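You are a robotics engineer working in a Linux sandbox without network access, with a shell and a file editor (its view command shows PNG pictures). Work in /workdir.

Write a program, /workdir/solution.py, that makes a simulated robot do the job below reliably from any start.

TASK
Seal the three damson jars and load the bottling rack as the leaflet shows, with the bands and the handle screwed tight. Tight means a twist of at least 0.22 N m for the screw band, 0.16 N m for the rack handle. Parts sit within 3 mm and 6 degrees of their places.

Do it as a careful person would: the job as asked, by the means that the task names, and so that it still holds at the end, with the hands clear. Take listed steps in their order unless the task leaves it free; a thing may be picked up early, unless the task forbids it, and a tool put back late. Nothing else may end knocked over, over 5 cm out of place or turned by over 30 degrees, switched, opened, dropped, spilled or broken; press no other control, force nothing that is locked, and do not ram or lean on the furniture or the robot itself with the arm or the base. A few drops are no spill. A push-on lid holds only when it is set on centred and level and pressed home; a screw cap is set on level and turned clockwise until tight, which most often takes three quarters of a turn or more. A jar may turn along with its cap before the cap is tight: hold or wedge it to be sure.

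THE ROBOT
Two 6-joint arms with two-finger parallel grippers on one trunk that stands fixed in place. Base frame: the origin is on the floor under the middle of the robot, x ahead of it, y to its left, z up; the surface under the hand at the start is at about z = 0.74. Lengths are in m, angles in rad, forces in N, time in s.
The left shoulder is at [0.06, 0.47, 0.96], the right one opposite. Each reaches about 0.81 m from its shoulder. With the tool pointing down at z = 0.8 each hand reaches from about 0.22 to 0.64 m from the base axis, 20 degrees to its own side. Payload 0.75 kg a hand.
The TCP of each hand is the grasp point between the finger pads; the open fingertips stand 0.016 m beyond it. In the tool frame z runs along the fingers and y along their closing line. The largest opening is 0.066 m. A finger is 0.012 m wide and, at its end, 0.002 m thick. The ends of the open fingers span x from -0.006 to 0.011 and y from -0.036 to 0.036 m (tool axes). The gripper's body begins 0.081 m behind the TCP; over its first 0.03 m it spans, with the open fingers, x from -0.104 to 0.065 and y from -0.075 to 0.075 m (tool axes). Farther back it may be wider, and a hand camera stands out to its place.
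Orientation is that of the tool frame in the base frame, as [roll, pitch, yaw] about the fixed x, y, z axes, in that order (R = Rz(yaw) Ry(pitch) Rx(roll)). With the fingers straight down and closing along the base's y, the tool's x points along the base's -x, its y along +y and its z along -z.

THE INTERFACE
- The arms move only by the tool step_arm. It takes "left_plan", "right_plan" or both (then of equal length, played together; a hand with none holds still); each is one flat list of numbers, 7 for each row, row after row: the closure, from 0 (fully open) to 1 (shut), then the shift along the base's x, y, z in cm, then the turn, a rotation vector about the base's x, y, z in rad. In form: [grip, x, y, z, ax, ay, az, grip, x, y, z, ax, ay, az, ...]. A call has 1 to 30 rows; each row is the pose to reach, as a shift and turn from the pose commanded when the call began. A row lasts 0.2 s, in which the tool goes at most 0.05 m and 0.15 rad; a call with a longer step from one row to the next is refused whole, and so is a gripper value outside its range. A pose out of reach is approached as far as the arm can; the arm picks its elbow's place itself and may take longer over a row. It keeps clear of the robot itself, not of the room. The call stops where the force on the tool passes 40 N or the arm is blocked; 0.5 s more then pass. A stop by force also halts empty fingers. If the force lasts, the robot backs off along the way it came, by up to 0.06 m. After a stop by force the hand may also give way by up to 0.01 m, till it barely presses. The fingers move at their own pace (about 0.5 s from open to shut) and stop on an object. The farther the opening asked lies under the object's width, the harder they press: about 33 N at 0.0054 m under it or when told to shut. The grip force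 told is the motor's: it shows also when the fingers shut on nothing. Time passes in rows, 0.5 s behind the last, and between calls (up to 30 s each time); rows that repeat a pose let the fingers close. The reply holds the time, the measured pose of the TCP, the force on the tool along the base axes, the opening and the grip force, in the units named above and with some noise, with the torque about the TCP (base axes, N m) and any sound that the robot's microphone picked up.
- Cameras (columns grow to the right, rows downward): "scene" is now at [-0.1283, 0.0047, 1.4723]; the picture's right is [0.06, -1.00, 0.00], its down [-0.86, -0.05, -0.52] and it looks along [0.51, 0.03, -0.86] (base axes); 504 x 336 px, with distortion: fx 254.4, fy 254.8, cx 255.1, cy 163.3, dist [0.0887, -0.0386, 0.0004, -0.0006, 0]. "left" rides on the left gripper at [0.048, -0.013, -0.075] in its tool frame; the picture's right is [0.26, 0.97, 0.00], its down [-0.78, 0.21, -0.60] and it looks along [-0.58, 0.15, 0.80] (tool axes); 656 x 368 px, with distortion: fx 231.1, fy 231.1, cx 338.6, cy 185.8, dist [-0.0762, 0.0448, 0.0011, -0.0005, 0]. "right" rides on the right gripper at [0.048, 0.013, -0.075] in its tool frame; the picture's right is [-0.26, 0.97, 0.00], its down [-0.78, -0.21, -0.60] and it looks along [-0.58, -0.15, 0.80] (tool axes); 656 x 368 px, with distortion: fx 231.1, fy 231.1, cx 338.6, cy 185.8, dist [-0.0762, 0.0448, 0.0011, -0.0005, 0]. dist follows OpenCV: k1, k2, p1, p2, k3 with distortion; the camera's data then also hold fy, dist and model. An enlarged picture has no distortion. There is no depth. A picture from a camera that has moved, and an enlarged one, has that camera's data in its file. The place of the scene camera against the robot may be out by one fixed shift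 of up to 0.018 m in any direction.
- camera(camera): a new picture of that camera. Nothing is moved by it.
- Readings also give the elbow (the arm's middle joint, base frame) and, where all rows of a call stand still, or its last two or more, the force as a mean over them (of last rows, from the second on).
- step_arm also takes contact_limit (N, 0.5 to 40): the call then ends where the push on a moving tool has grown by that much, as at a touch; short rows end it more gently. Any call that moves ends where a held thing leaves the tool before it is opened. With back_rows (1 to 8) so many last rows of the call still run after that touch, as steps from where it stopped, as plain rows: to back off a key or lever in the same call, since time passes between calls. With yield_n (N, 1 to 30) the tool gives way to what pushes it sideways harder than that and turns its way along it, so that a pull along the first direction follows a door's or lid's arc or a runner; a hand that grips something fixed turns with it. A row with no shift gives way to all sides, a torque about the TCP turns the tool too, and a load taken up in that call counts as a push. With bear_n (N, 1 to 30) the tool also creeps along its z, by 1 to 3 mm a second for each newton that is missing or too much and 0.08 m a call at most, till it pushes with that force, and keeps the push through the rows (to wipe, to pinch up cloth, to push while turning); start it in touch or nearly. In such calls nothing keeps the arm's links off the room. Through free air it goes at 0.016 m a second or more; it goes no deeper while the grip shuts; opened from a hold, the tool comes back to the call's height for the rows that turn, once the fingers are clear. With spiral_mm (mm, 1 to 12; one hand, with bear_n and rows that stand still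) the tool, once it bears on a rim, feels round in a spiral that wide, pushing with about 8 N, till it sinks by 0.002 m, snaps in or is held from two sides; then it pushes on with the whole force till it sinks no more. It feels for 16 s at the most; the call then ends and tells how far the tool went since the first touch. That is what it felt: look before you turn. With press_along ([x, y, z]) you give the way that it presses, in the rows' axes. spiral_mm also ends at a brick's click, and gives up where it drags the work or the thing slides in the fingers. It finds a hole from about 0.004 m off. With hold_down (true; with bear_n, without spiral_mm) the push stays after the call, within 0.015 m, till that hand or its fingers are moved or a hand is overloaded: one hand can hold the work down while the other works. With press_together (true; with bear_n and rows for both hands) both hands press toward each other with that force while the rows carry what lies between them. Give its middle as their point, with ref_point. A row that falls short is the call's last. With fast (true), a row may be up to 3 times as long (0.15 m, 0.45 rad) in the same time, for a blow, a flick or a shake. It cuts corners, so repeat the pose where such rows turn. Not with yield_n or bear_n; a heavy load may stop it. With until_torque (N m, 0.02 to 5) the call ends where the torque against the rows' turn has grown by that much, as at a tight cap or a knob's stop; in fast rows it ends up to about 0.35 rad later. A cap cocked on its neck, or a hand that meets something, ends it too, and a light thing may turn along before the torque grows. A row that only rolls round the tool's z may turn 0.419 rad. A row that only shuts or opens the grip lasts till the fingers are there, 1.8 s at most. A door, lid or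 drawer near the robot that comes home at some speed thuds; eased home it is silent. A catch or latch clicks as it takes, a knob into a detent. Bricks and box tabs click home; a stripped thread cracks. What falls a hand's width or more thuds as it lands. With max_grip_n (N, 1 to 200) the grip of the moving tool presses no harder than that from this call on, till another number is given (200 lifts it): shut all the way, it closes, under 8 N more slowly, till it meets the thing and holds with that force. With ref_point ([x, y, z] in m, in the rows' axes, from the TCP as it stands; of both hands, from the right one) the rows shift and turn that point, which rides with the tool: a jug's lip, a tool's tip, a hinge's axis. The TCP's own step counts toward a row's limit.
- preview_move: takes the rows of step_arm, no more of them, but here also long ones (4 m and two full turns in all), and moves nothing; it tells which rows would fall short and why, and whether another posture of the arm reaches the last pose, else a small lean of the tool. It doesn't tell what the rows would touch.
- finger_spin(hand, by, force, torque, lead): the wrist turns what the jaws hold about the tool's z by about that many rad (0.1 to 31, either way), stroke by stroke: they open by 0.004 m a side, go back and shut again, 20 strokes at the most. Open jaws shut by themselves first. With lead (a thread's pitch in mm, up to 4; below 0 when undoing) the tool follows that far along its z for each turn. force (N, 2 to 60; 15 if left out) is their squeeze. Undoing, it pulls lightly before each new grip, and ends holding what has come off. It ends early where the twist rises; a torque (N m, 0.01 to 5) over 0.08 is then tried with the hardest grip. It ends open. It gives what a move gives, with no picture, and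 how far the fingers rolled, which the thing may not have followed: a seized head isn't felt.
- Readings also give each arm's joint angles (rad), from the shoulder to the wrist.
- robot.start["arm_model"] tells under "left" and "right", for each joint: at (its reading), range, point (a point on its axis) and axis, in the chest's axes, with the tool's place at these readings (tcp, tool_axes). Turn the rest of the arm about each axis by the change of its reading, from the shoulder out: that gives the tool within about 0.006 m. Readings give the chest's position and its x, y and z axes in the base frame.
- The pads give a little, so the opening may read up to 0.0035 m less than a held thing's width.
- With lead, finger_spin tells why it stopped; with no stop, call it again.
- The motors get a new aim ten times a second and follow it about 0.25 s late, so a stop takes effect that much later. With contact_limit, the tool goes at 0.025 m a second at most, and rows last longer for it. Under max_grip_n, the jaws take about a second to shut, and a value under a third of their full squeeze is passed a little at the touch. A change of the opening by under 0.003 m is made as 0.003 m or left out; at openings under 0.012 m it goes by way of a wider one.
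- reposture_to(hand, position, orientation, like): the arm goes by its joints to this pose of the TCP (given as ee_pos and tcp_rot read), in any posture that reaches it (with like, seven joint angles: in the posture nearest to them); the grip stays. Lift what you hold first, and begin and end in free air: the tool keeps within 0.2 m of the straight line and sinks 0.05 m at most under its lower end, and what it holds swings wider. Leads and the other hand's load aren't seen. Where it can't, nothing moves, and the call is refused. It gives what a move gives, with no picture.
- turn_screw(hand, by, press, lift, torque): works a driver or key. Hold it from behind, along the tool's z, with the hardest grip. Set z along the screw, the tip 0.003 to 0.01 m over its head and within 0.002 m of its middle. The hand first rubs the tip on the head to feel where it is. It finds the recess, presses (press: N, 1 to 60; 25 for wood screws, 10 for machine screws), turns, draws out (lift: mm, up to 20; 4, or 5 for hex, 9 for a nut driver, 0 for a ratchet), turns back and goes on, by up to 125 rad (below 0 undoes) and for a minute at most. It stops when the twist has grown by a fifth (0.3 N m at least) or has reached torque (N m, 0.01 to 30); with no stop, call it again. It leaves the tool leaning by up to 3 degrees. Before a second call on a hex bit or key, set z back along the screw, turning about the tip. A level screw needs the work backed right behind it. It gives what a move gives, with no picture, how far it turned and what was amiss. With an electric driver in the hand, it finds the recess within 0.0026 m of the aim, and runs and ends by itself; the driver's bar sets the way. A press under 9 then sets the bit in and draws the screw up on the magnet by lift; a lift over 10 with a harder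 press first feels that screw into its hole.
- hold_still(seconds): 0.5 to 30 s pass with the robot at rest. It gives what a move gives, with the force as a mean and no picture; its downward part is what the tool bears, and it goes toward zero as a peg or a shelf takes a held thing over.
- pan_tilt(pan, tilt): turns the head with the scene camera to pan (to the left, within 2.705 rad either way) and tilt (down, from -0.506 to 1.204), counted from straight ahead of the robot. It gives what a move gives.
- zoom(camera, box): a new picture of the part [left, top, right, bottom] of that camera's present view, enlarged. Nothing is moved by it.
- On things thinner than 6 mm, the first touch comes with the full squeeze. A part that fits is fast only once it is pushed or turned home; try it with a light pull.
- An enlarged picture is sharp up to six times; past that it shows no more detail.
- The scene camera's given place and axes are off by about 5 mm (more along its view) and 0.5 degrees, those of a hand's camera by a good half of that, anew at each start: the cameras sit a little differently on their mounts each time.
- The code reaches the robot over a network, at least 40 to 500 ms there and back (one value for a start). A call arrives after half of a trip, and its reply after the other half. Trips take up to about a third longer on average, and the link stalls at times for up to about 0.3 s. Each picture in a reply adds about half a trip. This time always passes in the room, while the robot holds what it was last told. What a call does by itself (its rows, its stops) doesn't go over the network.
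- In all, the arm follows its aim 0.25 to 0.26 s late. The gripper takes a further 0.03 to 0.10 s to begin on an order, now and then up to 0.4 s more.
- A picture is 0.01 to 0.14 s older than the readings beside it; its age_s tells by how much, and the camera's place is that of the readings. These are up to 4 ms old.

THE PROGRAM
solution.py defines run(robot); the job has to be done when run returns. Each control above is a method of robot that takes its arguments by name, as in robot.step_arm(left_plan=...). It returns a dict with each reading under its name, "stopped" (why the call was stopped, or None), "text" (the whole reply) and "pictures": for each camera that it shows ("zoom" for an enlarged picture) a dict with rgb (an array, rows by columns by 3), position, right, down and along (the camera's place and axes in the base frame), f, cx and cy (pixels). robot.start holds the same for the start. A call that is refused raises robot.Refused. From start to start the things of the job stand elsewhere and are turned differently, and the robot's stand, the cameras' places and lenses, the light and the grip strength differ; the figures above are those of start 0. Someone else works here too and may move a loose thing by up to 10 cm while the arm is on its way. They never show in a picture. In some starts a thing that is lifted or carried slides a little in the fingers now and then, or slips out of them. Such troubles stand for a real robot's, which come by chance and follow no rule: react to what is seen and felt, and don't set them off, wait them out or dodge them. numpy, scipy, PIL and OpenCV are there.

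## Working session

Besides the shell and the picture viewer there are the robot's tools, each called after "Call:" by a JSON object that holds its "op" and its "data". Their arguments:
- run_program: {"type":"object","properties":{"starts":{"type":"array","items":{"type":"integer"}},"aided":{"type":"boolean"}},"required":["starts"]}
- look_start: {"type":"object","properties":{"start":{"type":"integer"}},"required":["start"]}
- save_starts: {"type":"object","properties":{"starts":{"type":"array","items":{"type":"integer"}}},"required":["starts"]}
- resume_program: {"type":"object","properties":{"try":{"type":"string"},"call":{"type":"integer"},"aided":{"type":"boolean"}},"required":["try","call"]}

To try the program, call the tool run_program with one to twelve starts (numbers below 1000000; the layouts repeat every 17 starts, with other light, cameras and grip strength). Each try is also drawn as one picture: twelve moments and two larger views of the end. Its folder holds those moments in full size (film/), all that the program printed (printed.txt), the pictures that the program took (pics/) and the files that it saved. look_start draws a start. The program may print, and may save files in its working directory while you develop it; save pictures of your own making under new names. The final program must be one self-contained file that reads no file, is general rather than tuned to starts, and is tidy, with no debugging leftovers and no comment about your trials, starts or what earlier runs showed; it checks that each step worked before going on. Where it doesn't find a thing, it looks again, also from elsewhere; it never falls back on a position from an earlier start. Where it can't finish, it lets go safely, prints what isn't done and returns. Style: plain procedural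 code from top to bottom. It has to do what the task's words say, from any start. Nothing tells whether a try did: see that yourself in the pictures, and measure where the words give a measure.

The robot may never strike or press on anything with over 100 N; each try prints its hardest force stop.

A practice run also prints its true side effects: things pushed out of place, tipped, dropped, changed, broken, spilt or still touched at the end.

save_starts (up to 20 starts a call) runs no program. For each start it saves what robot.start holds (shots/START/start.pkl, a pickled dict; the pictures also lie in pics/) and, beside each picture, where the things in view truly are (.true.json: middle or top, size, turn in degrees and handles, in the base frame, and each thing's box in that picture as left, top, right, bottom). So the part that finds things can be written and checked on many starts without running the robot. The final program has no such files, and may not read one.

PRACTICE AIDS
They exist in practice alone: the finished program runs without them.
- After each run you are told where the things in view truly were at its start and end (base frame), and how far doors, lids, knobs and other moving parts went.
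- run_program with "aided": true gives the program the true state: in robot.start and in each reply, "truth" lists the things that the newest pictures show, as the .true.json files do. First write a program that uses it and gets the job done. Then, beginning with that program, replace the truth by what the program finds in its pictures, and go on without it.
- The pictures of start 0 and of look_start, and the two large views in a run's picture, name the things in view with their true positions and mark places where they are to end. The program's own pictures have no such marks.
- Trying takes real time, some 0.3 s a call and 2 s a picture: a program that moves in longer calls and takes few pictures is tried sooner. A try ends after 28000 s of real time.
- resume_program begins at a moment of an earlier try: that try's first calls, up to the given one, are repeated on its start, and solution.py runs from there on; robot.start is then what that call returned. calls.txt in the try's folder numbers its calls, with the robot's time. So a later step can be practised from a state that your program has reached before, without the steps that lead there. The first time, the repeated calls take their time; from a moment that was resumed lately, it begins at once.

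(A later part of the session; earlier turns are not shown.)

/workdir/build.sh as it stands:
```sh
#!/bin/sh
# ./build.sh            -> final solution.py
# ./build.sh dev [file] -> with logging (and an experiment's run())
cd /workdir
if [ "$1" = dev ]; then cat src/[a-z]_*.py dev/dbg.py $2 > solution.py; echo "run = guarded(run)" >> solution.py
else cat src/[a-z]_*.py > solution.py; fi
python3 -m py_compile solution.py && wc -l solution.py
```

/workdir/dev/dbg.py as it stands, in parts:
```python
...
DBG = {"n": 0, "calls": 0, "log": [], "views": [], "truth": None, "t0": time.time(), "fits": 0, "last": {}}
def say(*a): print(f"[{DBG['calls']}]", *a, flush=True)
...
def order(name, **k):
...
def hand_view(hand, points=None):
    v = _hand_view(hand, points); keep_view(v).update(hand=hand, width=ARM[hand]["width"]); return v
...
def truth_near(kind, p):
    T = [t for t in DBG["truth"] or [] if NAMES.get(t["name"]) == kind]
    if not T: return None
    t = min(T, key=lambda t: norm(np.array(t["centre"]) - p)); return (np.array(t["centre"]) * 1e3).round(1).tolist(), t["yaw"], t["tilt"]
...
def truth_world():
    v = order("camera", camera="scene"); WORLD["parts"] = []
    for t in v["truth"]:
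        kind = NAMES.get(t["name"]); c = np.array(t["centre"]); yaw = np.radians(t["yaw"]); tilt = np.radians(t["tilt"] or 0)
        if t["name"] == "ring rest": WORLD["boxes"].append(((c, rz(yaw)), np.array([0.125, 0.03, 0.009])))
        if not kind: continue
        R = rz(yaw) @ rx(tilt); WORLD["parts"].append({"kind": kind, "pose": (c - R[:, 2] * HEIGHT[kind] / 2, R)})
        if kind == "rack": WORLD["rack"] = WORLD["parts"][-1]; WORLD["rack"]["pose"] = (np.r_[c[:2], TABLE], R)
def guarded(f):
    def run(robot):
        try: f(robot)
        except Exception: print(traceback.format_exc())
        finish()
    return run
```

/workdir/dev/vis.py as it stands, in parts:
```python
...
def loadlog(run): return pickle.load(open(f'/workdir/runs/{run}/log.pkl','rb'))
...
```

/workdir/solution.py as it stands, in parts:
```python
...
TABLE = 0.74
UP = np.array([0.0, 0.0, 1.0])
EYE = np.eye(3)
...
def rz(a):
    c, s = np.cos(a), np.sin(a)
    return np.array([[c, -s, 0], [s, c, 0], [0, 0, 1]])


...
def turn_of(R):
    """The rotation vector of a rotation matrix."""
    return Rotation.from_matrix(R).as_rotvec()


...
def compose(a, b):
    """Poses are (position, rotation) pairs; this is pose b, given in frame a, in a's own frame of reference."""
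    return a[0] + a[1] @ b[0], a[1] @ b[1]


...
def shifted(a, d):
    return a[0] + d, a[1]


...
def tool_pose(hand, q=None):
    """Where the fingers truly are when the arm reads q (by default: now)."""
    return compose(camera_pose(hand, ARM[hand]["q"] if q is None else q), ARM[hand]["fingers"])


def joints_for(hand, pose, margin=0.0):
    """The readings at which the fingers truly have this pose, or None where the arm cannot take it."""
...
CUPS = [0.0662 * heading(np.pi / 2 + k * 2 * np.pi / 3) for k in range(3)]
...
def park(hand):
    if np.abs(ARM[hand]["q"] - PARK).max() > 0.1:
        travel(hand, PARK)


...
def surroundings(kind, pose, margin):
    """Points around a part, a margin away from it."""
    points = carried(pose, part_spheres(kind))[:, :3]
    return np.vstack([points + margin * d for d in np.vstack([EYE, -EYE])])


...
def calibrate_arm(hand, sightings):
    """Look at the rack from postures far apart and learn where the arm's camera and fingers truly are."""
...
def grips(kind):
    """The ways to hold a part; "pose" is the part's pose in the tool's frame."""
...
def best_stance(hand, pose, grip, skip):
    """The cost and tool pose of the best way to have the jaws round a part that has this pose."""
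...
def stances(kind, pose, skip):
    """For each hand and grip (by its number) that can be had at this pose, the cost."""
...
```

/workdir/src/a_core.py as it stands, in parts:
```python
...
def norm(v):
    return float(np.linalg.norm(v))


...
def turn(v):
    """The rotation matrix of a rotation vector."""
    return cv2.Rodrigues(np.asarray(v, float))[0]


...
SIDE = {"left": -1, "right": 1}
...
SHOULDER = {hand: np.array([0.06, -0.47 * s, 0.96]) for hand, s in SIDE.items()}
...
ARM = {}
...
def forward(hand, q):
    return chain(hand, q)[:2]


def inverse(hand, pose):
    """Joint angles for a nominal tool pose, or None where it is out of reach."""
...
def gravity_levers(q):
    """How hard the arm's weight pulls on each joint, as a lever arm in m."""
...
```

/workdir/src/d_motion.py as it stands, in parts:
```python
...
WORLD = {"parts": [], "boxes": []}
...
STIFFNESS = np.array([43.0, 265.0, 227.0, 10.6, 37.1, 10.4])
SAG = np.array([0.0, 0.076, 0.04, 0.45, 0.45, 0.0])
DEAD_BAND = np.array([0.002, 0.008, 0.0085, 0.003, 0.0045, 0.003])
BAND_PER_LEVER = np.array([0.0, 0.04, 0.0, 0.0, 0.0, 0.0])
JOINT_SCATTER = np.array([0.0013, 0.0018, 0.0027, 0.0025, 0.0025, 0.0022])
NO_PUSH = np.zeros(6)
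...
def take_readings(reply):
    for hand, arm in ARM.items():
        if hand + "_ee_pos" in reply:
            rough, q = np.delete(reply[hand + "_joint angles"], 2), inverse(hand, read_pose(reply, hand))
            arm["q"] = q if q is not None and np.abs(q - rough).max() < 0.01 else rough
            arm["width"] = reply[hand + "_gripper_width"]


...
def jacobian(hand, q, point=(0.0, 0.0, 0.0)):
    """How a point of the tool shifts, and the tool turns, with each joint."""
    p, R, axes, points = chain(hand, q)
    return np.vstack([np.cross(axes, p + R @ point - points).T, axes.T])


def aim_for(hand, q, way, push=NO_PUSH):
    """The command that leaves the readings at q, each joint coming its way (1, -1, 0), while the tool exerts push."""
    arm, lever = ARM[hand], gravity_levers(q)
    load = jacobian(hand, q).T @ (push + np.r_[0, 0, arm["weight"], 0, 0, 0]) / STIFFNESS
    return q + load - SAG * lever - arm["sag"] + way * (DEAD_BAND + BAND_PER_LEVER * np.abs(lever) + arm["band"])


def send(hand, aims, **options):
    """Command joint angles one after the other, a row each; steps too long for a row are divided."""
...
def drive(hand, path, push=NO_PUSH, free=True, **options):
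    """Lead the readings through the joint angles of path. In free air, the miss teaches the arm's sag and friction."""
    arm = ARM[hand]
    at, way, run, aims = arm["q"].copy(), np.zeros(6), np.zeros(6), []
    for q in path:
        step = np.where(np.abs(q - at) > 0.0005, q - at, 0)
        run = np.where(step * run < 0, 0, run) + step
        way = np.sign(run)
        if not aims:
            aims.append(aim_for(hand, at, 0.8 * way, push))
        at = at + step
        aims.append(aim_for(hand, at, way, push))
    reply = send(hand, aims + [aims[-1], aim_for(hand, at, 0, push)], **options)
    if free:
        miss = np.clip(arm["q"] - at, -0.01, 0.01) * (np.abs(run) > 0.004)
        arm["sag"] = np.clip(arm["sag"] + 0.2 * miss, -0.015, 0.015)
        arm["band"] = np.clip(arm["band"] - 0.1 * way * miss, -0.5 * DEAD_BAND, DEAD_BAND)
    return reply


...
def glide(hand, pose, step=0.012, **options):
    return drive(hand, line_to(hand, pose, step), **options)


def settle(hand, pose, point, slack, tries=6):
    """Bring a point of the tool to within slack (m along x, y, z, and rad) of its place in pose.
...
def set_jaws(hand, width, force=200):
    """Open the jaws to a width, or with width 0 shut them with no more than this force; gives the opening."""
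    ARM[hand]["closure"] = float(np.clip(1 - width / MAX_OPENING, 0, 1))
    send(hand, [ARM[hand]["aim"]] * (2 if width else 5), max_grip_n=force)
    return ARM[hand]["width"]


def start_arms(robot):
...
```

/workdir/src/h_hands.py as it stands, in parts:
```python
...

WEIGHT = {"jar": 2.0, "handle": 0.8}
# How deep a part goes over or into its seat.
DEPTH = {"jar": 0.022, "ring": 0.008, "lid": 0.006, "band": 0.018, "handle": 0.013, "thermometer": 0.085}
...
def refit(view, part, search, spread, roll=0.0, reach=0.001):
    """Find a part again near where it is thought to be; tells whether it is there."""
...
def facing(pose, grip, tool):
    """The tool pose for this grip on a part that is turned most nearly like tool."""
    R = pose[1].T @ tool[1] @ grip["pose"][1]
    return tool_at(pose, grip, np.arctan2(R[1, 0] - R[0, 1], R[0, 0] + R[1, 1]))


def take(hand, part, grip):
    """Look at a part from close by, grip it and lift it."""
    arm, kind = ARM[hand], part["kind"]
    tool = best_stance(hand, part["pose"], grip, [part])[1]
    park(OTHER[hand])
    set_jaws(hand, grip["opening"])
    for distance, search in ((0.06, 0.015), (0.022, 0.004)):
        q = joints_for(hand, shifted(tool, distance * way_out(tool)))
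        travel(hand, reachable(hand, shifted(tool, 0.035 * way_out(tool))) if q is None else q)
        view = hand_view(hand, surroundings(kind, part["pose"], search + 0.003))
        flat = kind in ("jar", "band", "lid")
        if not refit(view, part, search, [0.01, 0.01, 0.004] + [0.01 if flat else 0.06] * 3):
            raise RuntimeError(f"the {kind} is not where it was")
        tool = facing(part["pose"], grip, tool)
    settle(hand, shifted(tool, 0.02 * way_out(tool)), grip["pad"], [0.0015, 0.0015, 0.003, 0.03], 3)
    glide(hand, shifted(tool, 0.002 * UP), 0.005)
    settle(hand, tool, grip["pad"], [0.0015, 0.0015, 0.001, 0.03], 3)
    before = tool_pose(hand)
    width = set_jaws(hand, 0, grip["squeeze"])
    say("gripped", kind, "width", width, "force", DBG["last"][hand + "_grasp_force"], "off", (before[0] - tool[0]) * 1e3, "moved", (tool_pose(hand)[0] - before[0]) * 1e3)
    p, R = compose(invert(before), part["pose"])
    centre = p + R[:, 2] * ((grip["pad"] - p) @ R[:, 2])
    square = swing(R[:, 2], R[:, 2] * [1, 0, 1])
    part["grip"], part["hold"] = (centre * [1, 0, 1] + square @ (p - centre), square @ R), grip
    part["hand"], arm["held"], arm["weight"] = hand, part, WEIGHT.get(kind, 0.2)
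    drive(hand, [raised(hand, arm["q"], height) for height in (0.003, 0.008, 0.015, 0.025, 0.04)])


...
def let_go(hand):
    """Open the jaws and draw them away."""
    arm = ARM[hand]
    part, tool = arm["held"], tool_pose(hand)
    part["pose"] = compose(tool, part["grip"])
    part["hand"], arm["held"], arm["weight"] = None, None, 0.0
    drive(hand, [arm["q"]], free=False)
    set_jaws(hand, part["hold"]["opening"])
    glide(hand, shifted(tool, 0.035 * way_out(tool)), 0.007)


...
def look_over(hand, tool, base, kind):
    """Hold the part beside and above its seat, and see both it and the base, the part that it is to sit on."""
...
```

```bash
cd /workdir
python3 - <<'E'
exec(open('dev/vis.py').read())
np.set_printoptions(precision=3)
for run in ['011_start35','011_start42','009_start37']:
  L=loadlog(run); prev=None
  for l in L['log']:
    if l['name']=='step_arm' and prev:
        h='left' if 'left_plan' in l['args'] else 'right'
        p=np.array(l['args'][h+'_plan']).reshape(-1,7); s=forward(h,l['arm'][h]['aim'])
        Q=[inverse(h,(s[0]+r[1:4]/100,turn(r[4:])@s[1])) for r in p]
        q0=prev['arm'][h]['q']; q1=l['arm'][h]['q']
        if any(q is None for q in Q): continue
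        Q=np.array(Q)
        if q0[1]-Q[:,1].min()>0.09 and q0[1]>0.5: print(run,l['n'],h,len(p),'dt',round(l['r']['t']-prev['r']['t']-0.2*len(p),1),'q0',q0[1:3],'lev %.2f'%gravity_levers(q0)[1],'maxrate %.2f'%(-np.diff(Q[:,1]).min()/.2),'end',q1[1:3],'err',(q1-Q[-2])[1:3])
    if 't' in l['r']: prev=l
E
```

```text
011_start35 3 left 19 dt 0.6 q0 [0.643 0.57 ] lev 0.33 maxrate 0.30 end [-0.275  1.845] err [ 0.029 -0.007]
011_start35 9 left 22 dt 1.1 q0 [0.756 0.751] lev 0.37 maxrate 0.16 end [0.247 1.888] err [0.041 0.   ]
011_start35 17 left 20 dt 1.0 q0 [0.707 1.105] lev 0.36 maxrate 0.11 end [0.401 1.534] err [0.045 0.001]
011_start35 23 left 20 dt 1.2 q0 [0.636 1.2  ] lev 0.35 maxrate 0.29 end [-0.273  1.844] err [ 0.033 -0.006]
011_start35 26 right 18 dt 1.4 q0 [0.791 0.659] lev 0.37 maxrate 0.23 end [0.157 1.994] err [0.033 0.001]
011_start35 36 right 17 dt 1.3 q0 [0.553 1.351] lev 0.33 maxrate 0.10 end [0.289 1.758] err [0.038 0.003]
011_start35 40 right 22 dt 1.5 q0 [0.979 0.515] lev 0.39 maxrate 0.35 end [-0.277  1.844] err [ 0.027 -0.008]
011_start35 52 right 8 dt 0.6 q0 [1.052 0.75 ] lev 0.41 maxrate 0.08 end [1.01  0.721] err [0.067 0.028]
011_start35 53 right 25 dt -2.6 q0 [1.01  0.721] lev 0.41 maxrate 0.32 end [0.947 0.845] err [ 0.31 -0.48]
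011_start42 3 left 18 dt 0.8 q0 [0.654 0.761] lev 0.34 maxrate 0.33 end [-0.278  1.848] err [ 0.026 -0.004]
011_start42 9 left 21 dt 1.7 q0 [0.983 0.498] lev 0.39 maxrate 0.25 end [0.152 2.023] err [ 0.038 -0.003]
011_start42 21 left 30 dt 1.6 q0 [0.725 1.001] lev 0.36 maxrate 0.05 end [0.564 1.205] err [0.04  0.012]
011_start42 22 left 12 dt 0.7 q0 [0.564 1.205] lev 0.33 maxrate 0.03 end [0.509 1.271] err [0.045 0.001]
011_start42 24 left 30 dt 1.5 q0 [0.509 1.271] lev 0.33 maxrate 0.10 end [-0.008  1.649] err [0.017 0.01 ]
011_start42 28 right 22 dt 1.8 q0 [0.852 0.547] lev 0.37 maxrate 0.23 end [0.072 2.152] err [ 0.034 -0.006]
011_start42 39 right 30 dt 1.9 q0 [0.692 1.04 ] lev 0.35 maxrate 0.03 end [0.625 0.999] err [0.044 0.013]
011_start42 42 right 30 dt 1.8 q0 [0.606 0.989] lev 0.34 maxrate 0.13 end [-0.104  1.681] err [0.007 0.021]
011_start42 64 left 9 dt 0.7 q0 [0.989 0.746] lev 0.39 maxrate 0.07 end [0.936 0.738] err [0.054 0.023]
011_start42 66 left 23 dt 1.7 q0 [0.936 0.738] lev 0.39 maxrate 0.32 end [-0.282  1.848] err [ 0.023 -0.002]
011_start42 76 right 8 dt 0.7 q0 [0.824 1.268] lev 0.35 maxrate 0.12 end [0.75  1.253] err [0.044 0.015]
011_start42 77 right 14 dt 0.8 q0 [0.75  1.253] lev 0.35 maxrate 0.15 end [0.645 1.208] err [0.04 0.02]
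009_start37 9 left 21 dt 1.0 q0 [0.82 0.61] lev 0.37 maxrate 0.22 end [0.12  2.067] err [ 0.037 -0.002]
009_start37 23 left 19 dt 1.1 q0 [0.693 1.054] lev 0.35 maxrate 0.32 end [-0.285  1.856] err [0.02  0.006]
009_start37 26 right 13 dt 1.3 q0 [0.893 0.554] lev 0.39 maxrate 0.26 end [0.411 1.7  ] err [ 0.047 -0.001]
009_start37 30 right 30 dt 1.4 q0 [0.742 1.015] lev 0.37 maxrate 0.04 end [0.648 1.132] err [0.043 0.012]
009_start37 37 right 18 dt 1.3 q0 [0.699 1.027] lev 0.36 maxrate 0.07 end [0.531 1.363] err [0.045 0.005]
009_start37 39 right 20 dt 1.4 q0 [0.531 1.363] lev 0.33 maxrate 0.25 end [-0.275  1.844] err [ 0.029 -0.007]
009_start37 42 left 17 dt 0.8 q0 [0.527 1.407] lev 0.31 maxrate 0.17 end [0.09  2.166] err [0.036 0.   ]
009_start37 48 left 19 dt 0.9 q0 [0.695 1.195] lev 0.33 maxrate 0.05 end [0.564 1.397] err [ 0.048 -0.005]
009_start37 52 left 13 dt 0.8 q0 [0.637 1.316] lev 0.34 maxrate 0.06 end [0.567 1.485] err [ 0.054 -0.006]
009_start37 58 left 17 dt 0.8 q0 [0.765 0.987] lev 0.36 maxrate 0.20 end [0.268 1.899] err [ 0.045 -0.006]
009_start37 65 left 30 dt 0.8 q0 [1.025 0.56 ] lev 0.38 maxrate 0.06 end [0.746 1.05 ] err [0.04  0.027]
009_start37 66 left 9 dt 0.6 q0 [0.746 1.05 ] lev 0.36 maxrate 0.05 end [0.68  1.154] err [0.046 0.004]
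009_start37 70 left 11 dt 0.6 q0 [0.697 1.169] lev 0.36 maxrate 0.09 end [0.594 1.292] err [ 0.051 -0.   ]
009_start37 83 left 8 dt 0.6 q0 [0.858 0.803] lev 0.39 maxrate 0.37 end [0.512 1.376] err [0.047 0.011]
009_start37 98 left 7 dt 0.6 q0 [0.608 1.242] lev 0.34 maxrate 0.21 end [0.455 1.463] err [0.044 0.009]
009_start37 106 left 6 dt 0.6 q0 [0.767 0.992] lev 0.37 maxrate 0.15 end [0.681 1.043] err [0.04  0.024]
```

```bash
cd /workdir && cat > dev/t6.py <<'E'
def run(robot):
    WORLD["robot"] = robot; np.set_printoptions(precision=3)
    for h in SIDE: ARM[h] = dict(closure=1.0, sag=np.zeros(6), band=np.zeros(6), weight=2.5, held=None)
    take_readings(robot.start); h = "right"; a = ARM[h]; a["aim"] = np.array([0.685, 0.965, 0.7, -0.145, 0.785, 0.083])
    r = order("hold_still", seconds=1.0); say(a["q"], r["right_mean force"], r["t"])
    for i in range(16):
        q = a["q"].copy(); t = r["t"]; aim = q.copy(); aim[1] -= 0.125; aim[2] += 0.035 if i > 1 else -0.02; aim[4] = 0.785 + (1.01 + 0.72 - q[1] - aim[2])
        mid = (a["aim"] + aim) / 2
        try: r = send(h, [aim])
        except RuntimeError as e: say(e); break
        say("lever %.3f r %.3f" % (gravity_levers(q)[1], norm((forward(h, q)[0] - SHOULDER[h])[:2])), "q", a["q"][1:3], "dq %.3f dt %.2f" % (a["q"][1] - q[1], r["t"] - t), "err", (a["q"] - aim)[1:3], "z %.3f" % r["right_ee_pos"][2], r["right_wrist_force"])
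        if r["right_ee_pos"][2] > 1.15: break
E
./build.sh dev dev/t6.py
```

```text
1184 solution.py
```

Call:
{"op": "resume_program", "data": {"try": "011_start35", "call": 52, "aided": true}}

```text
start 35: the program ran to its end; ended at 147 s after 17 calls; force stops 0; side effects: damson jar2 is still touched; picture: runs/012_start35/film.png
truly, at the start (base frame, m): bottling rack middle [0.444, -0.022, 0.757], turned -94.0 degrees; damson jar middle [0.405, 0.176, 0.786], turned -22.0 degrees; rubber ring middle [0.461, -0.271, 0.759], turned -80.0 degrees; glass lid middle [0.365, -0.521, 0.745], turned 113.0 degrees; damson jar middle [0.618, -0.049, 0.786], turned 34.0 degrees; rubber ring middle [0.475, -0.355, 0.759], turned -81.0 degrees; glass lid middle [0.32, -0.217, 0.745], turned 130.0 degrees; damson jar middle [0.504, 0.227, 0.786], turned -133.0 degrees; rubber ring middle [0.491, -0.437, 0.759], turned -77.0 degrees; glass lid middle [0.326, -0.366, 0.745], turned 92.0 degrees; bottling thermometer middle [0.374, -0.378, 0.752], turned -57.0 degrees; screw band middle [0.301, 0.446, 0.751], turned -70.0 degrees; screw band middle [0.374, 0.282, 0.751], turned 77.0 degrees; screw band middle [0.606, 0.241, 0.751], turned 137.0 degrees; rack handle middle [0.57, -0.43, 0.756], turned 35.0 degrees; ring rest middle [0.475, -0.355, 0.749], turned -80.0 degrees
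truly, at the end (base frame, m): bottling rack middle [0.444, -0.022, 0.757], turned -94.0 degrees; damson jar middle [0.405, 0.176, 0.786], turned -22.0 degrees; rubber ring middle [0.461, -0.271, 0.759], turned -80.0 degrees; glass lid middle [0.365, -0.521, 0.745], turned 113.0 degrees; damson jar middle [0.579, -0.081, 0.787], turned 34.0 degrees; rubber ring middle [0.475, -0.355, 0.759], turned -81.0 degrees; glass lid middle [0.32, -0.217, 0.745], turned 130.0 degrees; damson jar middle [0.504, 0.227, 0.786], turned -133.0 degrees; rubber ring middle [0.491, -0.437, 0.759], turned -77.0 degrees; glass lid middle [0.326, -0.366, 0.745], turned 92.0 degrees; bottling thermometer middle [0.374, -0.378, 0.752], turned -57.0 degrees; screw band middle [0.301, 0.446, 0.751], turned -70.0 degrees; screw band middle [0.374, 0.282, 0.751], turned 77.0 degrees; screw band middle [0.606, 0.241, 0.751], turned 137.0 degrees; rack handle middle [0.57, -0.43, 0.756], turned 35.0 degrees; peg block middle [0.575, -0.287, 0.775], turned -80.0 degrees
[1] [ 0.683  1.011  0.719 -0.143  0.779  0.082] [8.39, 6.6, -3.19] 134.3
[2] lever 0.409 r 0.701 q [0.998 0.715] dq -0.013 dt 1.00 err [0.112 0.016] z 0.868 [8.4, 7.6, -9.5]
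[3] lever 0.408 r 0.697 q [0.997 0.715] dq -0.001 dt 0.80 err [0.124 0.02 ] z 0.868 [16.6, 13.0, -10.7]
[4] lever 0.408 r 0.696 q [0.997 0.757] dq -0.001 dt 0.90 err [0.124 0.006] z 0.856 [21.9, 18.6, -8.6]
[5] lever 0.407 r 0.695 q [0.996 0.798] dq -0.001 dt 0.80 err [0.124 0.006] z 0.845 [23.1, 17.6, -10.2]
[6] lever 0.405 r 0.693 q [0.996 0.841] dq -0.000 dt 0.70 err [0.125 0.007] z 0.833 [21.0, 18.0, -10.5]
[7] lever 0.404 r 0.690 q [0.993 0.867] dq -0.003 dt 0.80 err [ 0.122 -0.008] z 0.828 [19.5, 16.3, -6.9]
[8] lever 0.403 r 0.690 q [0.978 0.9  ] dq -0.015 dt 0.80 err [ 0.11  -0.002] z 0.829 [19.0, 14.6, -7.7]
[9] lever 0.401 r 0.688 q [0.959 0.939] dq -0.019 dt 0.70 err [0.106 0.004] z 0.829 [18.1, 14.6, -8.6]
[10] lever 0.398 r 0.684 q [0.94  0.976] dq -0.019 dt 0.80 err [0.106 0.002] z 0.829 [17.1, 12.9, -8.4]
[11] lever 0.395 r 0.680 q [0.924 1.008] dq -0.016 dt 0.80 err [ 0.109 -0.003] z 0.829 [16.8, 13.9, -8.2]
[12] lever 0.392 r 0.676 q [0.91  1.033] dq -0.014 dt 0.70 err [ 0.111 -0.01 ] z 0.829 [16.3, 12.5, -8.8]
[13] lever 0.390 r 0.673 q [0.894 1.065] dq -0.016 dt 0.80 err [ 0.109 -0.003] z 0.829 [16.1, 12.7, -8.3]
[14] lever 0.387 r 0.669 q [0.876 1.102] dq -0.019 dt 0.80 err [0.106 0.001] z 0.829 [16.5, 12.7, -9.0]
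[15] lever 0.384 r 0.664 q [0.859 1.134] dq -0.017 dt 0.70 err [ 0.108 -0.003] z 0.829 [15.3, 12.8, -8.7]
[16] lever 0.381 r 0.659 q [0.844 1.165] dq -0.015 dt 0.80 err [ 0.11  -0.005] z 0.829 [15.2, 12.7, -9.3]
[17] lever 0.378 r 0.655 q [0.828 1.196] dq -0.015 dt 0.80 err [ 0.11  -0.004] z 0.829 [13.8, 10.3, -8.1]
[17] real time 128 cpu 1 pictures 0
```

```bash
cd /workdir && python3 - <<'E'
exec(open('dev/vis.py').read())
np.set_printoptions(precision=2)
def tau(l,h):
    r=l['r']; F=r.get(h+'_mean force') or r[h+'_wrist_force']; return jacobian(h,l['arm'][h]['q']).T@np.r_[F,r[h+'_wrist_torque']]
def aimof(l,h):
    p=np.array(l['args'][h+'_plan']).reshape(-1,7)[-1]; s=forward(h,l['arm'][h]['aim']); return inverse(h,(s[0]+p[1:4]/100,turn(p[4:])@s[1]))
for run,h,sl in [('011_start35','right',slice(40,52)),('012_start35','right',slice(0,99)),('011_start42','left',slice(46,66))]:
  L=loadlog(run)
  for l in L['log'][sl]:
    if h+'_plan' in l['args']: q=l['arm'][h]['q']; print(run[:3],l['n'],'lev %.3f'%gravity_levers(q)[1],'err mrad',((q-aimof(l,h))*1e3)[:5].round(),'tau',tau(l,h)[:5])
E
```

```text
011 41 lev 0.135 err mrad [-2. 14. -0. -3.  2.] tau [ 0.02 -0.02 -0.82  0.01 -0.44]
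011 42 lev 0.396 err mrad [ 3. 35. -4.  1.  9.] tau [ 0.53 -0.25 -0.25  0.07 -0.07]
011 44 lev 0.406 err mrad [  2.  38. -16.  -3.  17.] tau [0.19 0.86 1.61 0.01 1.07]
011 46 lev 0.406 err mrad [-0. 31. -1.  7. 12.] tau [-0.09  1.09  1.74  0.07  1.13]
011 47 lev 0.407 err mrad [ 1. 40. -4.  4. 10.] tau [ 0.07 -0.94 -1.77 -0.06 -1.21]
011 48 lev 0.410 err mrad [ 2. 34.  9. -8. -0.] tau [ 0.09 -0.55 -1.36 -0.03 -1.05]
011 49 lev 0.410 err mrad [-0. 37. 10. -0. -2.] tau [ 0.63 -0.87 -2.01  0.09 -1.46]
011 50 lev 0.410 err mrad [ 0. 34.  6. -2. -1.] tau [ 0.11 -0.73 -1.72  0.04 -1.27]
011 51 lev 0.410 err mrad [ 2. 35.  3. -6.  2.] tau [-0.05 -0.44 -0.66  0.07 -0.5 ]
011 52 lev 0.409 err mrad [-3. 44. 22.  5. -6.] tau [ 0.    1.09 -0.92  0.01 -1.27]
012 2 lev 0.408 err mrad [ -0. 112.  16.   4.   6.] tau [ 0.66  5.48  1.51  0.24 -0.87]
012 3 lev 0.408 err mrad [ -1. 124.  20.   3.  -3.] tau [ 0.19  5.35 -0.07  0.07 -2.39]
012 4 lev 0.407 err mrad [  1. 124.   6.  -2.   7.] tau [ 0.97  3.07 -2.62  0.08 -3.64]
012 5 lev 0.405 err mrad [  1. 124.   6.  -5.   5.] tau [-0.1   3.83 -2.35 -0.05 -3.44]
012 6 lev 0.404 err mrad [  0. 125.   7.  -0.   4.] tau [ 0.97  3.87 -2.25  0.12 -3.17]
012 7 lev 0.403 err mrad [ -0. 122.  -8.  -3.   8.] tau [ 0.69  1.57 -3.29  0.13 -3.15]
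012 8 lev 0.401 err mrad [  1. 110.  -2. -10.   4.] tau [-0.07  2.26 -2.75 -0.04 -2.79]
012 9 lev 0.398 err mrad [  0. 106.   4.  -4.   1.] tau [ 0.33  2.93 -2.35  0.05 -2.59]
012 10 lev 0.395 err mrad [  0. 106.   2.  -5.   3.] tau [-0.24  3.05 -2.04 -0.03 -2.25]
012 11 lev 0.392 err mrad [ -0. 109.  -3.  -3.   5.] tau [ 0.48  2.8  -2.36  0.07 -2.39]
012 12 lev 0.390 err mrad [ -0. 111. -10.  -3.  12.] tau [-0.11  3.35 -1.87  0.01 -2.1 ]
012 13 lev 0.387 err mrad [  1. 109.  -3.  -5.   7.] tau [ 0.05  2.95 -2.2   0.02 -2.19]
012 14 lev 0.384 err mrad [  1. 106.   1.  -9.   8.] tau [-0.1   3.38 -2.08  0.   -2.1 ]
012 15 lev 0.381 err mrad [ -0. 108.  -3.  -5.  10.] tau [ 0.45  3.22 -2.1   0.08 -2.07]
012 16 lev 0.378 err mrad [  0. 110.  -5.  -4.  12.] tau [ 0.49  3.61 -1.91  0.06 -1.97]
012 17 lev 0.375 err mrad [  2. 110.  -4. -10.  10.] tau [-0.24  3.13 -1.72  0.01 -1.65]
011 47 lev 0.241 err mrad [-3. 21.  8.  0.  2.] tau [-0.06  0.36  0.45 -0.03  0.16]
011 49 lev 0.246 err mrad [-0. 24.  6. -3.  0.] tau [-0.41  0.62  0.23 -0.1  -0.07]
011 50 lev 0.246 err mrad [ 0. 24.  5. -1.  3.] tau [-0.09 -0.23 -0.46 -0.06 -0.32]
011 51 lev 0.240 err mrad [ 1. 24. 10.  2. -3.] tau [-0.19  0.96  0.42  0.01 -0.15]
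011 52 lev 0.393 err mrad [ -0.  43. -11.   4.  13.] tau [ 0.49  1.04 -0.47  0.15 -1.11]
011 54 lev 0.394 err mrad [-0. 37. 11. -3.  1.] tau [-0.23  2.08  0.96 -0.06 -0.09]
011 55 lev 0.394 err mrad [-0. 35. 11. -4.  2.] tau [-0.41  1.37 -0.04 -0.06 -0.81]
011 56 lev 0.394 err mrad [-0. 36. 14. -0. -2.] tau [0.07 2.06 1.15 0.   0.12]
011 57 lev 0.394 err mrad [-1. 35. 10. -2.  5.] tau [ 0.04  3.26  2.91 -0.04  1.41]
011 58 lev 0.394 err mrad [-0. 39.  2. -3. 11.] tau [0.36 3.28 2.99 0.08 1.49]
011 59 lev 0.395 err mrad [-0. 34. 10. -2. -1.] tau [ 0.35  0.74 -0.66  0.12 -1.02]
011 60 lev 0.395 err mrad [ 0. 23.  2. -1. -3.] tau [ 0.4  -2.62 -2.59  0.06 -1.48]
011 62 lev 0.395 err mrad [ 2. 32.  7. -4.  2.] tau [ 0.37 -2.54 -3.09  0.03 -1.91]
011 63 lev 0.395 err mrad [ 2. 34.  4. -6.  4.] tau [ 0.08 -0.22 -0.52  0.1  -0.4 ]
011 64 lev 0.391 err mrad [ 0. 31. 15. -1. -7.] tau [-0.05 -0.94 -2.17  0.06 -1.81]
011 66 lev 0.134 err mrad [-7. 10.  6.  1.  1.] tau [ 0.01  0.28  0.19  0.03 -0.2 ]
```

```bash
cd /workdir && cat > dev/t6.py <<'E'
def run(robot):
    WORLD["robot"] = robot; np.set_printoptions(precision=3)
    for h in SIDE: ARM[h] = dict(closure=1.0, sag=np.zeros(6), band=np.zeros(6), weight=2.5, held=None)
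    take_readings(robot.start); h = "right"; a = ARM[h]; a["aim"] = np.array([0.685, 0.965, 0.7, -0.145, 0.785, 0.083])
    def ramp(d, n, e=0.0):
        q = a["q"].copy(); s = a["aim"].copy(); D = np.array([0, d, e, 0, -d - e, 0])
        r = send(h, [s + D * (i + 1) / n for i in range(n)])
        say("rate %.3f lever %.3f r %.3f" % (d / n / .2, gravity_levers(q)[1], norm((forward(h, q)[0] - SHOULDER[h])[:2])), "q", a["q"][1:3], "dq %.3f" % (a["q"][1] - q[1]), "err", (a["q"] - a["aim"])[1:3], "z %.3f" % r["right_ee_pos"][2], r["right_wrist_force"])
    for i in range(8): ramp(-0.012, 3)
    ramp(0.14, 8)
    for i in range(2): ramp(-0.04, 4)
    for i in range(4): ramp(-0.03, 2)
E
./build.sh dev dev/t6.py
```

```text
1184 solution.py
```

Call:
{"op": "resume_program", "data": {"try": "011_start35", "call": 52, "aided": true}}

```text
start 35: the program ran to its end; ended at 151 s after 15 calls; force stops 0; side effects: damson jar2 is still touched; picture: runs/013_start35/film.png
truly, at the start (base frame, m): bottling rack middle [0.444, -0.022, 0.757], turned -94.0 degrees; damson jar middle [0.405, 0.176, 0.786], turned -22.0 degrees; rubber ring middle [0.461, -0.271, 0.759], turned -80.0 degrees; glass lid middle [0.365, -0.521, 0.745], turned 113.0 degrees; damson jar middle [0.618, -0.049, 0.786], turned 34.0 degrees; rubber ring middle [0.475, -0.355, 0.759], turned -81.0 degrees; glass lid middle [0.32, -0.217, 0.745], turned 130.0 degrees; damson jar middle [0.504, 0.227, 0.786], turned -133.0 degrees; rubber ring middle [0.491, -0.437, 0.759], turned -77.0 degrees; glass lid middle [0.326, -0.366, 0.745], turned 92.0 degrees; bottling thermometer middle [0.374, -0.378, 0.752], turned -57.0 degrees; screw band middle [0.301, 0.446, 0.751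], turned -70.0 degrees; screw band middle [0.374, 0.282, 0.751], turned 77.0 degrees; screw band middle [0.606, 0.241, 0.751], turned 137.0 degrees; rack handle middle [0.57, -0.43, 0.756], turned 35.0 degrees; ring rest middle [0.475, -0.355, 0.749], turned -80.0 degrees
truly, at the end (base frame, m): bottling rack middle [0.444, -0.022, 0.757], turned -94.0 degrees; damson jar middle [0.405, 0.176, 0.786], turned -22.0 degrees; rubber ring middle [0.461, -0.271, 0.759], turned -80.0 degrees; glass lid middle [0.365, -0.521, 0.745], turned 113.0 degrees; damson jar middle [0.604, -0.063, 0.895], turned 33.0 degrees; rubber ring middle [0.475, -0.355, 0.759], turned -81.0 degrees; glass lid middle [0.32, -0.217, 0.745], turned 130.0 degrees; damson jar middle [0.504, 0.227, 0.786], turned -133.0 degrees; rubber ring middle [0.491, -0.437, 0.759], turned -77.0 degrees; glass lid middle [0.326, -0.366, 0.745], turned 92.0 degrees; bottling thermometer middle [0.374, -0.378, 0.752], turned -57.0 degrees; screw band middle [0.301, 0.446, 0.751], turned -70.0 degrees; screw band middle [0.374, 0.282, 0.751], turned 77.0 degrees; screw band middle [0.606, 0.241, 0.751], turned 137.0 degrees; rack handle middle [0.57, -0.43, 0.756], turned 35.0 degrees; leaflet middle [0.825, 0.008, 0.873], turned -86.0 degrees
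[1] rate -0.020 lever 0.409 r 0.701 q [1.01  0.721] dq -0.001 err [0.057 0.021] z 0.861 [7.5, 4.9, -5.3]
[2] rate -0.020 lever 0.409 r 0.699 q [1.009 0.718] dq -0.000 err [0.068 0.018] z 0.860 [-0.3, 0.3, -6.6]
[3] rate -0.020 lever 0.408 r 0.696 q [0.991 0.72 ] dq -0.018 err [0.062 0.02 ] z 0.871 [4.2, 2.6, -6.6]
[4] rate -0.020 lever 0.407 r 0.696 q [0.975 0.723] dq -0.016 err [0.058 0.023] z 0.879 [10.9, 9.3, -3.7]
[5] rate -0.020 lever 0.406 r 0.696 q [0.97 0.72] dq -0.006 err [0.065 0.02 ] z 0.883 [0.7, -0.6, -6.8]
[6] rate -0.020 lever 0.405 r 0.694 q [0.963 0.71 ] dq -0.007 err [0.07 0.01] z 0.890 [2.4, 2.5, -5.6]
[7] rate -0.020 lever 0.405 r 0.694 q [0.951 0.707] dq -0.012 err [0.07  0.007] z 0.898 [0.5, -0.4, -5.7]
[8] rate -0.020 lever 0.404 r 0.693 q [0.941 0.703] dq -0.010 err [0.072 0.003] z 0.904 [-0.2, -0.7, -5.7]
[9] rate 0.088 lever 0.403 r 0.691 q [1.022 0.715] dq 0.081 err [0.013 0.015] z 0.860 [-2.9, -3.2, -0.4]
[10] rate -0.050 lever 0.410 r 0.706 q [1.021 0.714] dq -0.001 err [0.052 0.014] z 0.856 [-2.9, -3.0, -5.1]
[11] rate -0.050 lever 0.410 r 0.700 q [1.    0.705] dq -0.021 err [0.071 0.005] z 0.870 [6.4, 4.2, -6.3]
[12] rate -0.075 lever 0.408 r 0.698 q [0.963 0.708] dq -0.037 err [0.064 0.008] z 0.892 [10.0, 8.1, -3.9]
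[13] rate -0.075 lever 0.405 r 0.696 q [0.926 0.721] dq -0.037 err [0.057 0.021] z 0.909 [8.7, 7.2, -3.2]
[14] rate -0.075 lever 0.402 r 0.692 q [0.901 0.717] dq -0.025 err [0.062 0.017] z 0.924 [6.1, 6.2, -4.9]
[15] rate -0.075 lever 0.399 r 0.688 q [0.878 0.712] dq -0.023 err [0.069 0.012] z 0.937 [0.8, 0.2, -7.4]
[15] real time 26 cpu 0 pictures 0
```

```bash
cd /workdir && tail -2 runs/013_start35/calls.txt
python3 - <<'E'
s=open('src/d_motion.py').read()
s=s.replace("""DEAD_BAND = np.array([0.002, 0.008, 0.0085, 0.003, 0.0045, 0.003])
BAND_PER_LEVER = np.array([0.0, 0.04, 0.0, 0.0, 0.0, 0.0])
""","""DEAD_BAND = np.array([0.002, 0.008, 0.0065, 0.003, 0.0045, 0.003])
BAND_PER_SAG = np.array([0.0, 0.53, 0.4, 0.0, 0.0, 0.0])
SHOULDER_LAG = 0.08  # further behind its command than this, the shoulder has no torque left to lift the arm
""")
s=s.replace("""    arm, lever = ARM[hand], gravity_levers(q)
    load = jacobian(hand, q).T @ (push + np.r_[0, 0, arm["weight"], 0, 0, 0]) / STIFFNESS
    return q + load - SAG * lever - arm["sag"] + way * (DEAD_BAND + BAND_PER_LEVER * np.abs(lever) + arm["band"])
""","""    arm = ARM[hand]
    sag = SAG * gravity_levers(q) - jacobian(hand, q).T @ (push + np.r_[0, 0, arm["weight"], 0, 0, 0]) / STIFFNESS
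    return q - sag - arm["sag"] + way * (DEAD_BAND + BAND_PER_SAG * np.abs(sag) + arm["band"])
""")
s=s.replace("""        at = at + step
        aims.append(aim_for(hand, at, way, push))
""","""        spare = SHOULDER_LAG - (at - aim_for(hand, at, -1, push))[1]
        rows = int(max(0.0, -step[1]) / max(0.01, 1.4 * spare)) + 1
        aims += [aim_for(hand, at + step * (i + 1) / rows, way, push) for i in range(rows)]
        at = at + step
""")
open('src/d_motion.py','w').write(s)
s=open('src/h_hands.py').read()
s=s.replace('"jar": 2.0','"jar": 2.7')
open('src/h_hands.py','w').write(s)
s=open('dev/dbg.py').read()
s=s.replace("def guarded(f):",'''def snap(name):
    arm = {h: dict(a, lens={k: (np.zeros(v.shape[:2] + (0,)) if k == "rgb" else v) for k, v in a["lens"].items() if k in ("rgb", "pose", "fx", "fy", "cx", "cy", "dist")}) for h, a in ARM.items()}
    pickle.dump((arm, {k: v for k, v in WORLD.items() if k != "robot"}, DBG["calls"]), open(f"snap_{name}.pkl", "wb")); say("snap", name)
def restore(robot):
    import base64
    arm, world, DBG["calls"] = pickle.loads(base64.b64decode(SNAP)); ARM.update(arm); WORLD.update(world, robot=robot); take_readings(robot.start)
def guarded(f):''')
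open('dev/dbg.py','w').write(s)
open('build.sh','w').write('''#!/bin/sh
# ./build.sh            -> final solution.py
# [SNAP=file] ./build.sh dev [files] -> with logging (and an experiment's run())
cd /workdir
if [ "$1" = dev ]; then shift; cat src/[a-z]_*.py dev/dbg.py "$@" > solution.py; echo "run = guarded(run)" >> solution.py
  if [ -n "$SNAP" ]; then echo "SNAP = '$(base64 -w0 $SNAP)'" >> solution.py; python3 -c "import pickle,sys;print('resume at call',pickle.load(open('$SNAP','rb'))[2])"; else echo "SNAP = None" >> solution.py; fi
else cat src/[a-z]_*.py > solution.py; fi
python3 -m py_compile solution.py && wc -l solution.py
''')
E
cat > dev/t5.py <<'E'
def near(kind):
    return min((p for p in WORLD["parts"] if p["kind"] == kind and not p.get("done")), key=lambda p: norm(p["pose"][0] - WORLD["rack"]["pose"][0]))
def done(kind): return [p for p in WORLD["parts"] if p["kind"] == kind and p.get("done")][-1]
def peek(hand, tag, pts):
    v = hand_view(hand, pts); DBG["views"][-1]["tag"] = tag; return v
def fetch(kind, base, seat_of, stack):
    part = near(kind); seat = seat_of()
    A, B = stances(kind, part["pose"], [part]), stances(kind, seat, [part] + stack)
    C = sorted((A[k] + B[k], k) for k in A if k in B); hand, n = C[0][1]; grip = grips(kind)[n]
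    say("PLAN", kind, hand, np.degrees(grip["lean"]).round(), round(C[0][0], 2))
    take(hand, part, grip)
    hold = dict(grip, pose=part["grip"]); tool = best_stance(hand, seat, hold, [part] + stack)[1]
    look_over(hand, tool, base, kind); say("width", ARM[hand]["width"], "grip", part["grip"][0] * 1e3, part["grip"][1][:, 2] * 1e3)
    seat = seat_of(); hold = dict(grip, pose=part["grip"]); tool = facing(seat, hold, tool)
    return hand, part, tool, seat
def after(hand, part, seat):
    kind = part["kind"]
    v = peek(hand, "after", surroundings(kind, seat, 0.02)); refit(v, part, 0.005, [.003] * 3 + [.08] * 3); say("after", (part["pose"][0] - seat[0]) * 1e3, part["pose"][1][:, 2] * 1e3, truth_near(kind, seat[0]), truth_near("jar", seat[0]))
def insert(hand, part, tool, seat, base):
    kind = part["kind"]; rim = DEPTH[kind]; point = part["grip"][0]
    glide(hand, shifted(tool, (rim + 0.008) * UP))
    e = lambda: (compose(tool_pose(hand), part["grip"])[0] - seat[0]) * 1e3
    for off in [(0, 0), (0, 0), (1.5, 0), (-1.5, 0), (0, 1.5), (0, -1.5)]:
        t = shifted(tool, np.r_[off, 0] / 1e3)
        settle(hand, shifted(t, (rim + 0.003) * UP), point, [.0004, .0004, .0015, .02])
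        e0 = e(); glide(hand, shifted(t, (rim - 0.004) * UP), 0.002, free=False); e1 = e()
        glide(hand, shifted(t, -0.002 * UP), 0.003, free=False); e2 = e()
        drive(hand, [ARM[hand]["q"]], push=np.r_[0, 0, -6., 0, 0, 0], free=False)
        say("insert", off, e0, e1, e2, "pushed", e())
        peek(hand, "ins", surroundings("jar", base["pose"] if kind != "jar" else seat, 0.015)); say("truth", truth_near(kind, seat[0]), truth_near("jar", seat[0]))
        if e()[2] < (2 if kind != "band" else 8): break
        glide(hand, shifted(t, (rim + 0.003) * UP), 0.004)
def setup(robot):
    start_arms(robot)
    for h in SIDE: park(h)
    order("pan_tilt", pan=0.08, tilt=0.9); truth_world()
    S = []; p0 = WORLD["rack"]["pose"][0].copy()
    for h in SIDE: calibrate_arm(h, S)
    rack = WORLD["rack"]; d = rack["pose"][0] - p0; WORLD["d"] = d
    for p in WORLD["parts"]:
        if p is not rack: p["pose"] = shifted(p["pose"], d)
    (c, R), half = WORLD["boxes"][0]; WORLD["boxes"] = [((c + d, R), np.array([.125, .012, .009])), ((c + d - .004 * UP, R), np.array([.125, .03, .005]))]
    snap("cal")
def do_jar():
    rack = WORLD["rack"]; cup = min(range(3), key=lambda k: (rack["pose"][1] @ CUPS[k])[0])
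    hand, jar, tool, seat = fetch("jar", rack, lambda: (rack["pose"][0] + rack["pose"][1] @ CUPS[cup] + 0.004 * UP, EYE), [rack])
    insert(hand, jar, tool, seat, rack); let_go(hand); jar["done"] = True; after(hand, jar, seat)
    jar["pose"] = (np.r_[jar["pose"][0][:2], TABLE + 0.004], EYE); snap("jar")
on = lambda z: lambda: (done("jar")["pose"][0] + z * UP, EYE)
def do_ring():
    jar = done("jar"); hand, ring, tool, seat = fetch("ring", jar, on(0.084), [jar]); snap("ringheld")
    e = lambda: (compose(tool_pose(hand), ring["grip"])[0] - seat[0]) * 1e3
    glide(hand, shifted(tool, 0.015 * UP)); settle(hand, shifted(tool, 0.0105 * UP), ring["grip"][0], [.0004, .0004, .001, .02]); say("over", e())
    peek(hand, "ins", surroundings("ring", seat, 0.015)); say("truth", truth_near("ring", seat[0]), truth_near("jar", seat[0]))
    glide(hand, shifted(tool, 0.0045 * UP), 0.002); say("down", e())
    peek(hand, "ins", surroundings("ring", seat, 0.015)); say("truth", truth_near("ring", seat[0]), truth_near("jar", seat[0]))
    let_go(hand); ring["done"] = True; ring["pose"] = seat; after(hand, ring, seat); snap("ring")
def do_lid():
    jar = done("jar"); hand, lid, tool, seat = fetch("lid", jar, on(0.0864), [jar, done("ring")])
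    insert(hand, lid, tool, seat, jar); let_go(hand); lid["done"] = True; after(hand, lid, seat); snap("lid")
def do_band():
    jar = done("jar"); hand, band, tool, seat = fetch("band", jar, on(0.074), [jar, done("ring"), done("lid")])
    insert(hand, band, tool, seat, jar); WORLD["x"] = hand, tool, seat; snap("bandon"); turn_band()
def turn_band():
    hand, tool, seat = WORLD["x"]; band = ARM[hand]["held"]; kind = "band"
    e = lambda: (compose(tool_pose(hand), band["grip"])[0] - seat[0]) * 1e3
    for i in range(16):
        now = tool_pose(hand); c = seat[0]; R = rz(-0.35)
        tool = (c + R @ (tool[0] - c), R @ tool[1]); tool = (np.r_[tool[0][:2], now[0][2]], tool[1])
        if joints_for(hand, tool) is None: say("end of stroke"); break
        r = glide(hand, tool, push=np.r_[0, 0, -8., 0, 0, 0], free=False)
        lagz = turn_of(tool_pose(hand)[1] @ tool[1].T)
        peek(hand, "turn", surroundings("jar", done("jar")["pose"], 0.015))
        say("turn", i, e(), "lag", lagz * 1e3, r[hand + "_wrist_torque"][2], truth_near(kind, seat[0]), truth_near("jar", seat[0])[1:], truth_near("rack", seat[0])[1])
        if r[hand + "_wrist_torque"][2] > 0.45: break
    let_go(hand); after(hand, band, seat)
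def run(robot):
    setup(robot); do_jar(); do_ring(); do_lid(); do_band()
E
sed -i 's/    width = set_jaws(hand, 0, grip\["squeeze"\])/    width = set_jaws(hand, 0.0502 if kind == "ring" else 0, 200 if kind == "ring" else grip["squeeze"])/' src/h_hands.py
sed -i 's/send(hand, \[ARM\[hand\]\["aim"\]\] \* (2 if width else 5)/send(hand, [ARM[hand]["aim"]] * (3 if width else 5)/' src/d_motion.py
./build.sh dev dev/t5.py
```

```text
66 150.0 s step_arm
67 151.0 s step_arm
1260 solution.py
```

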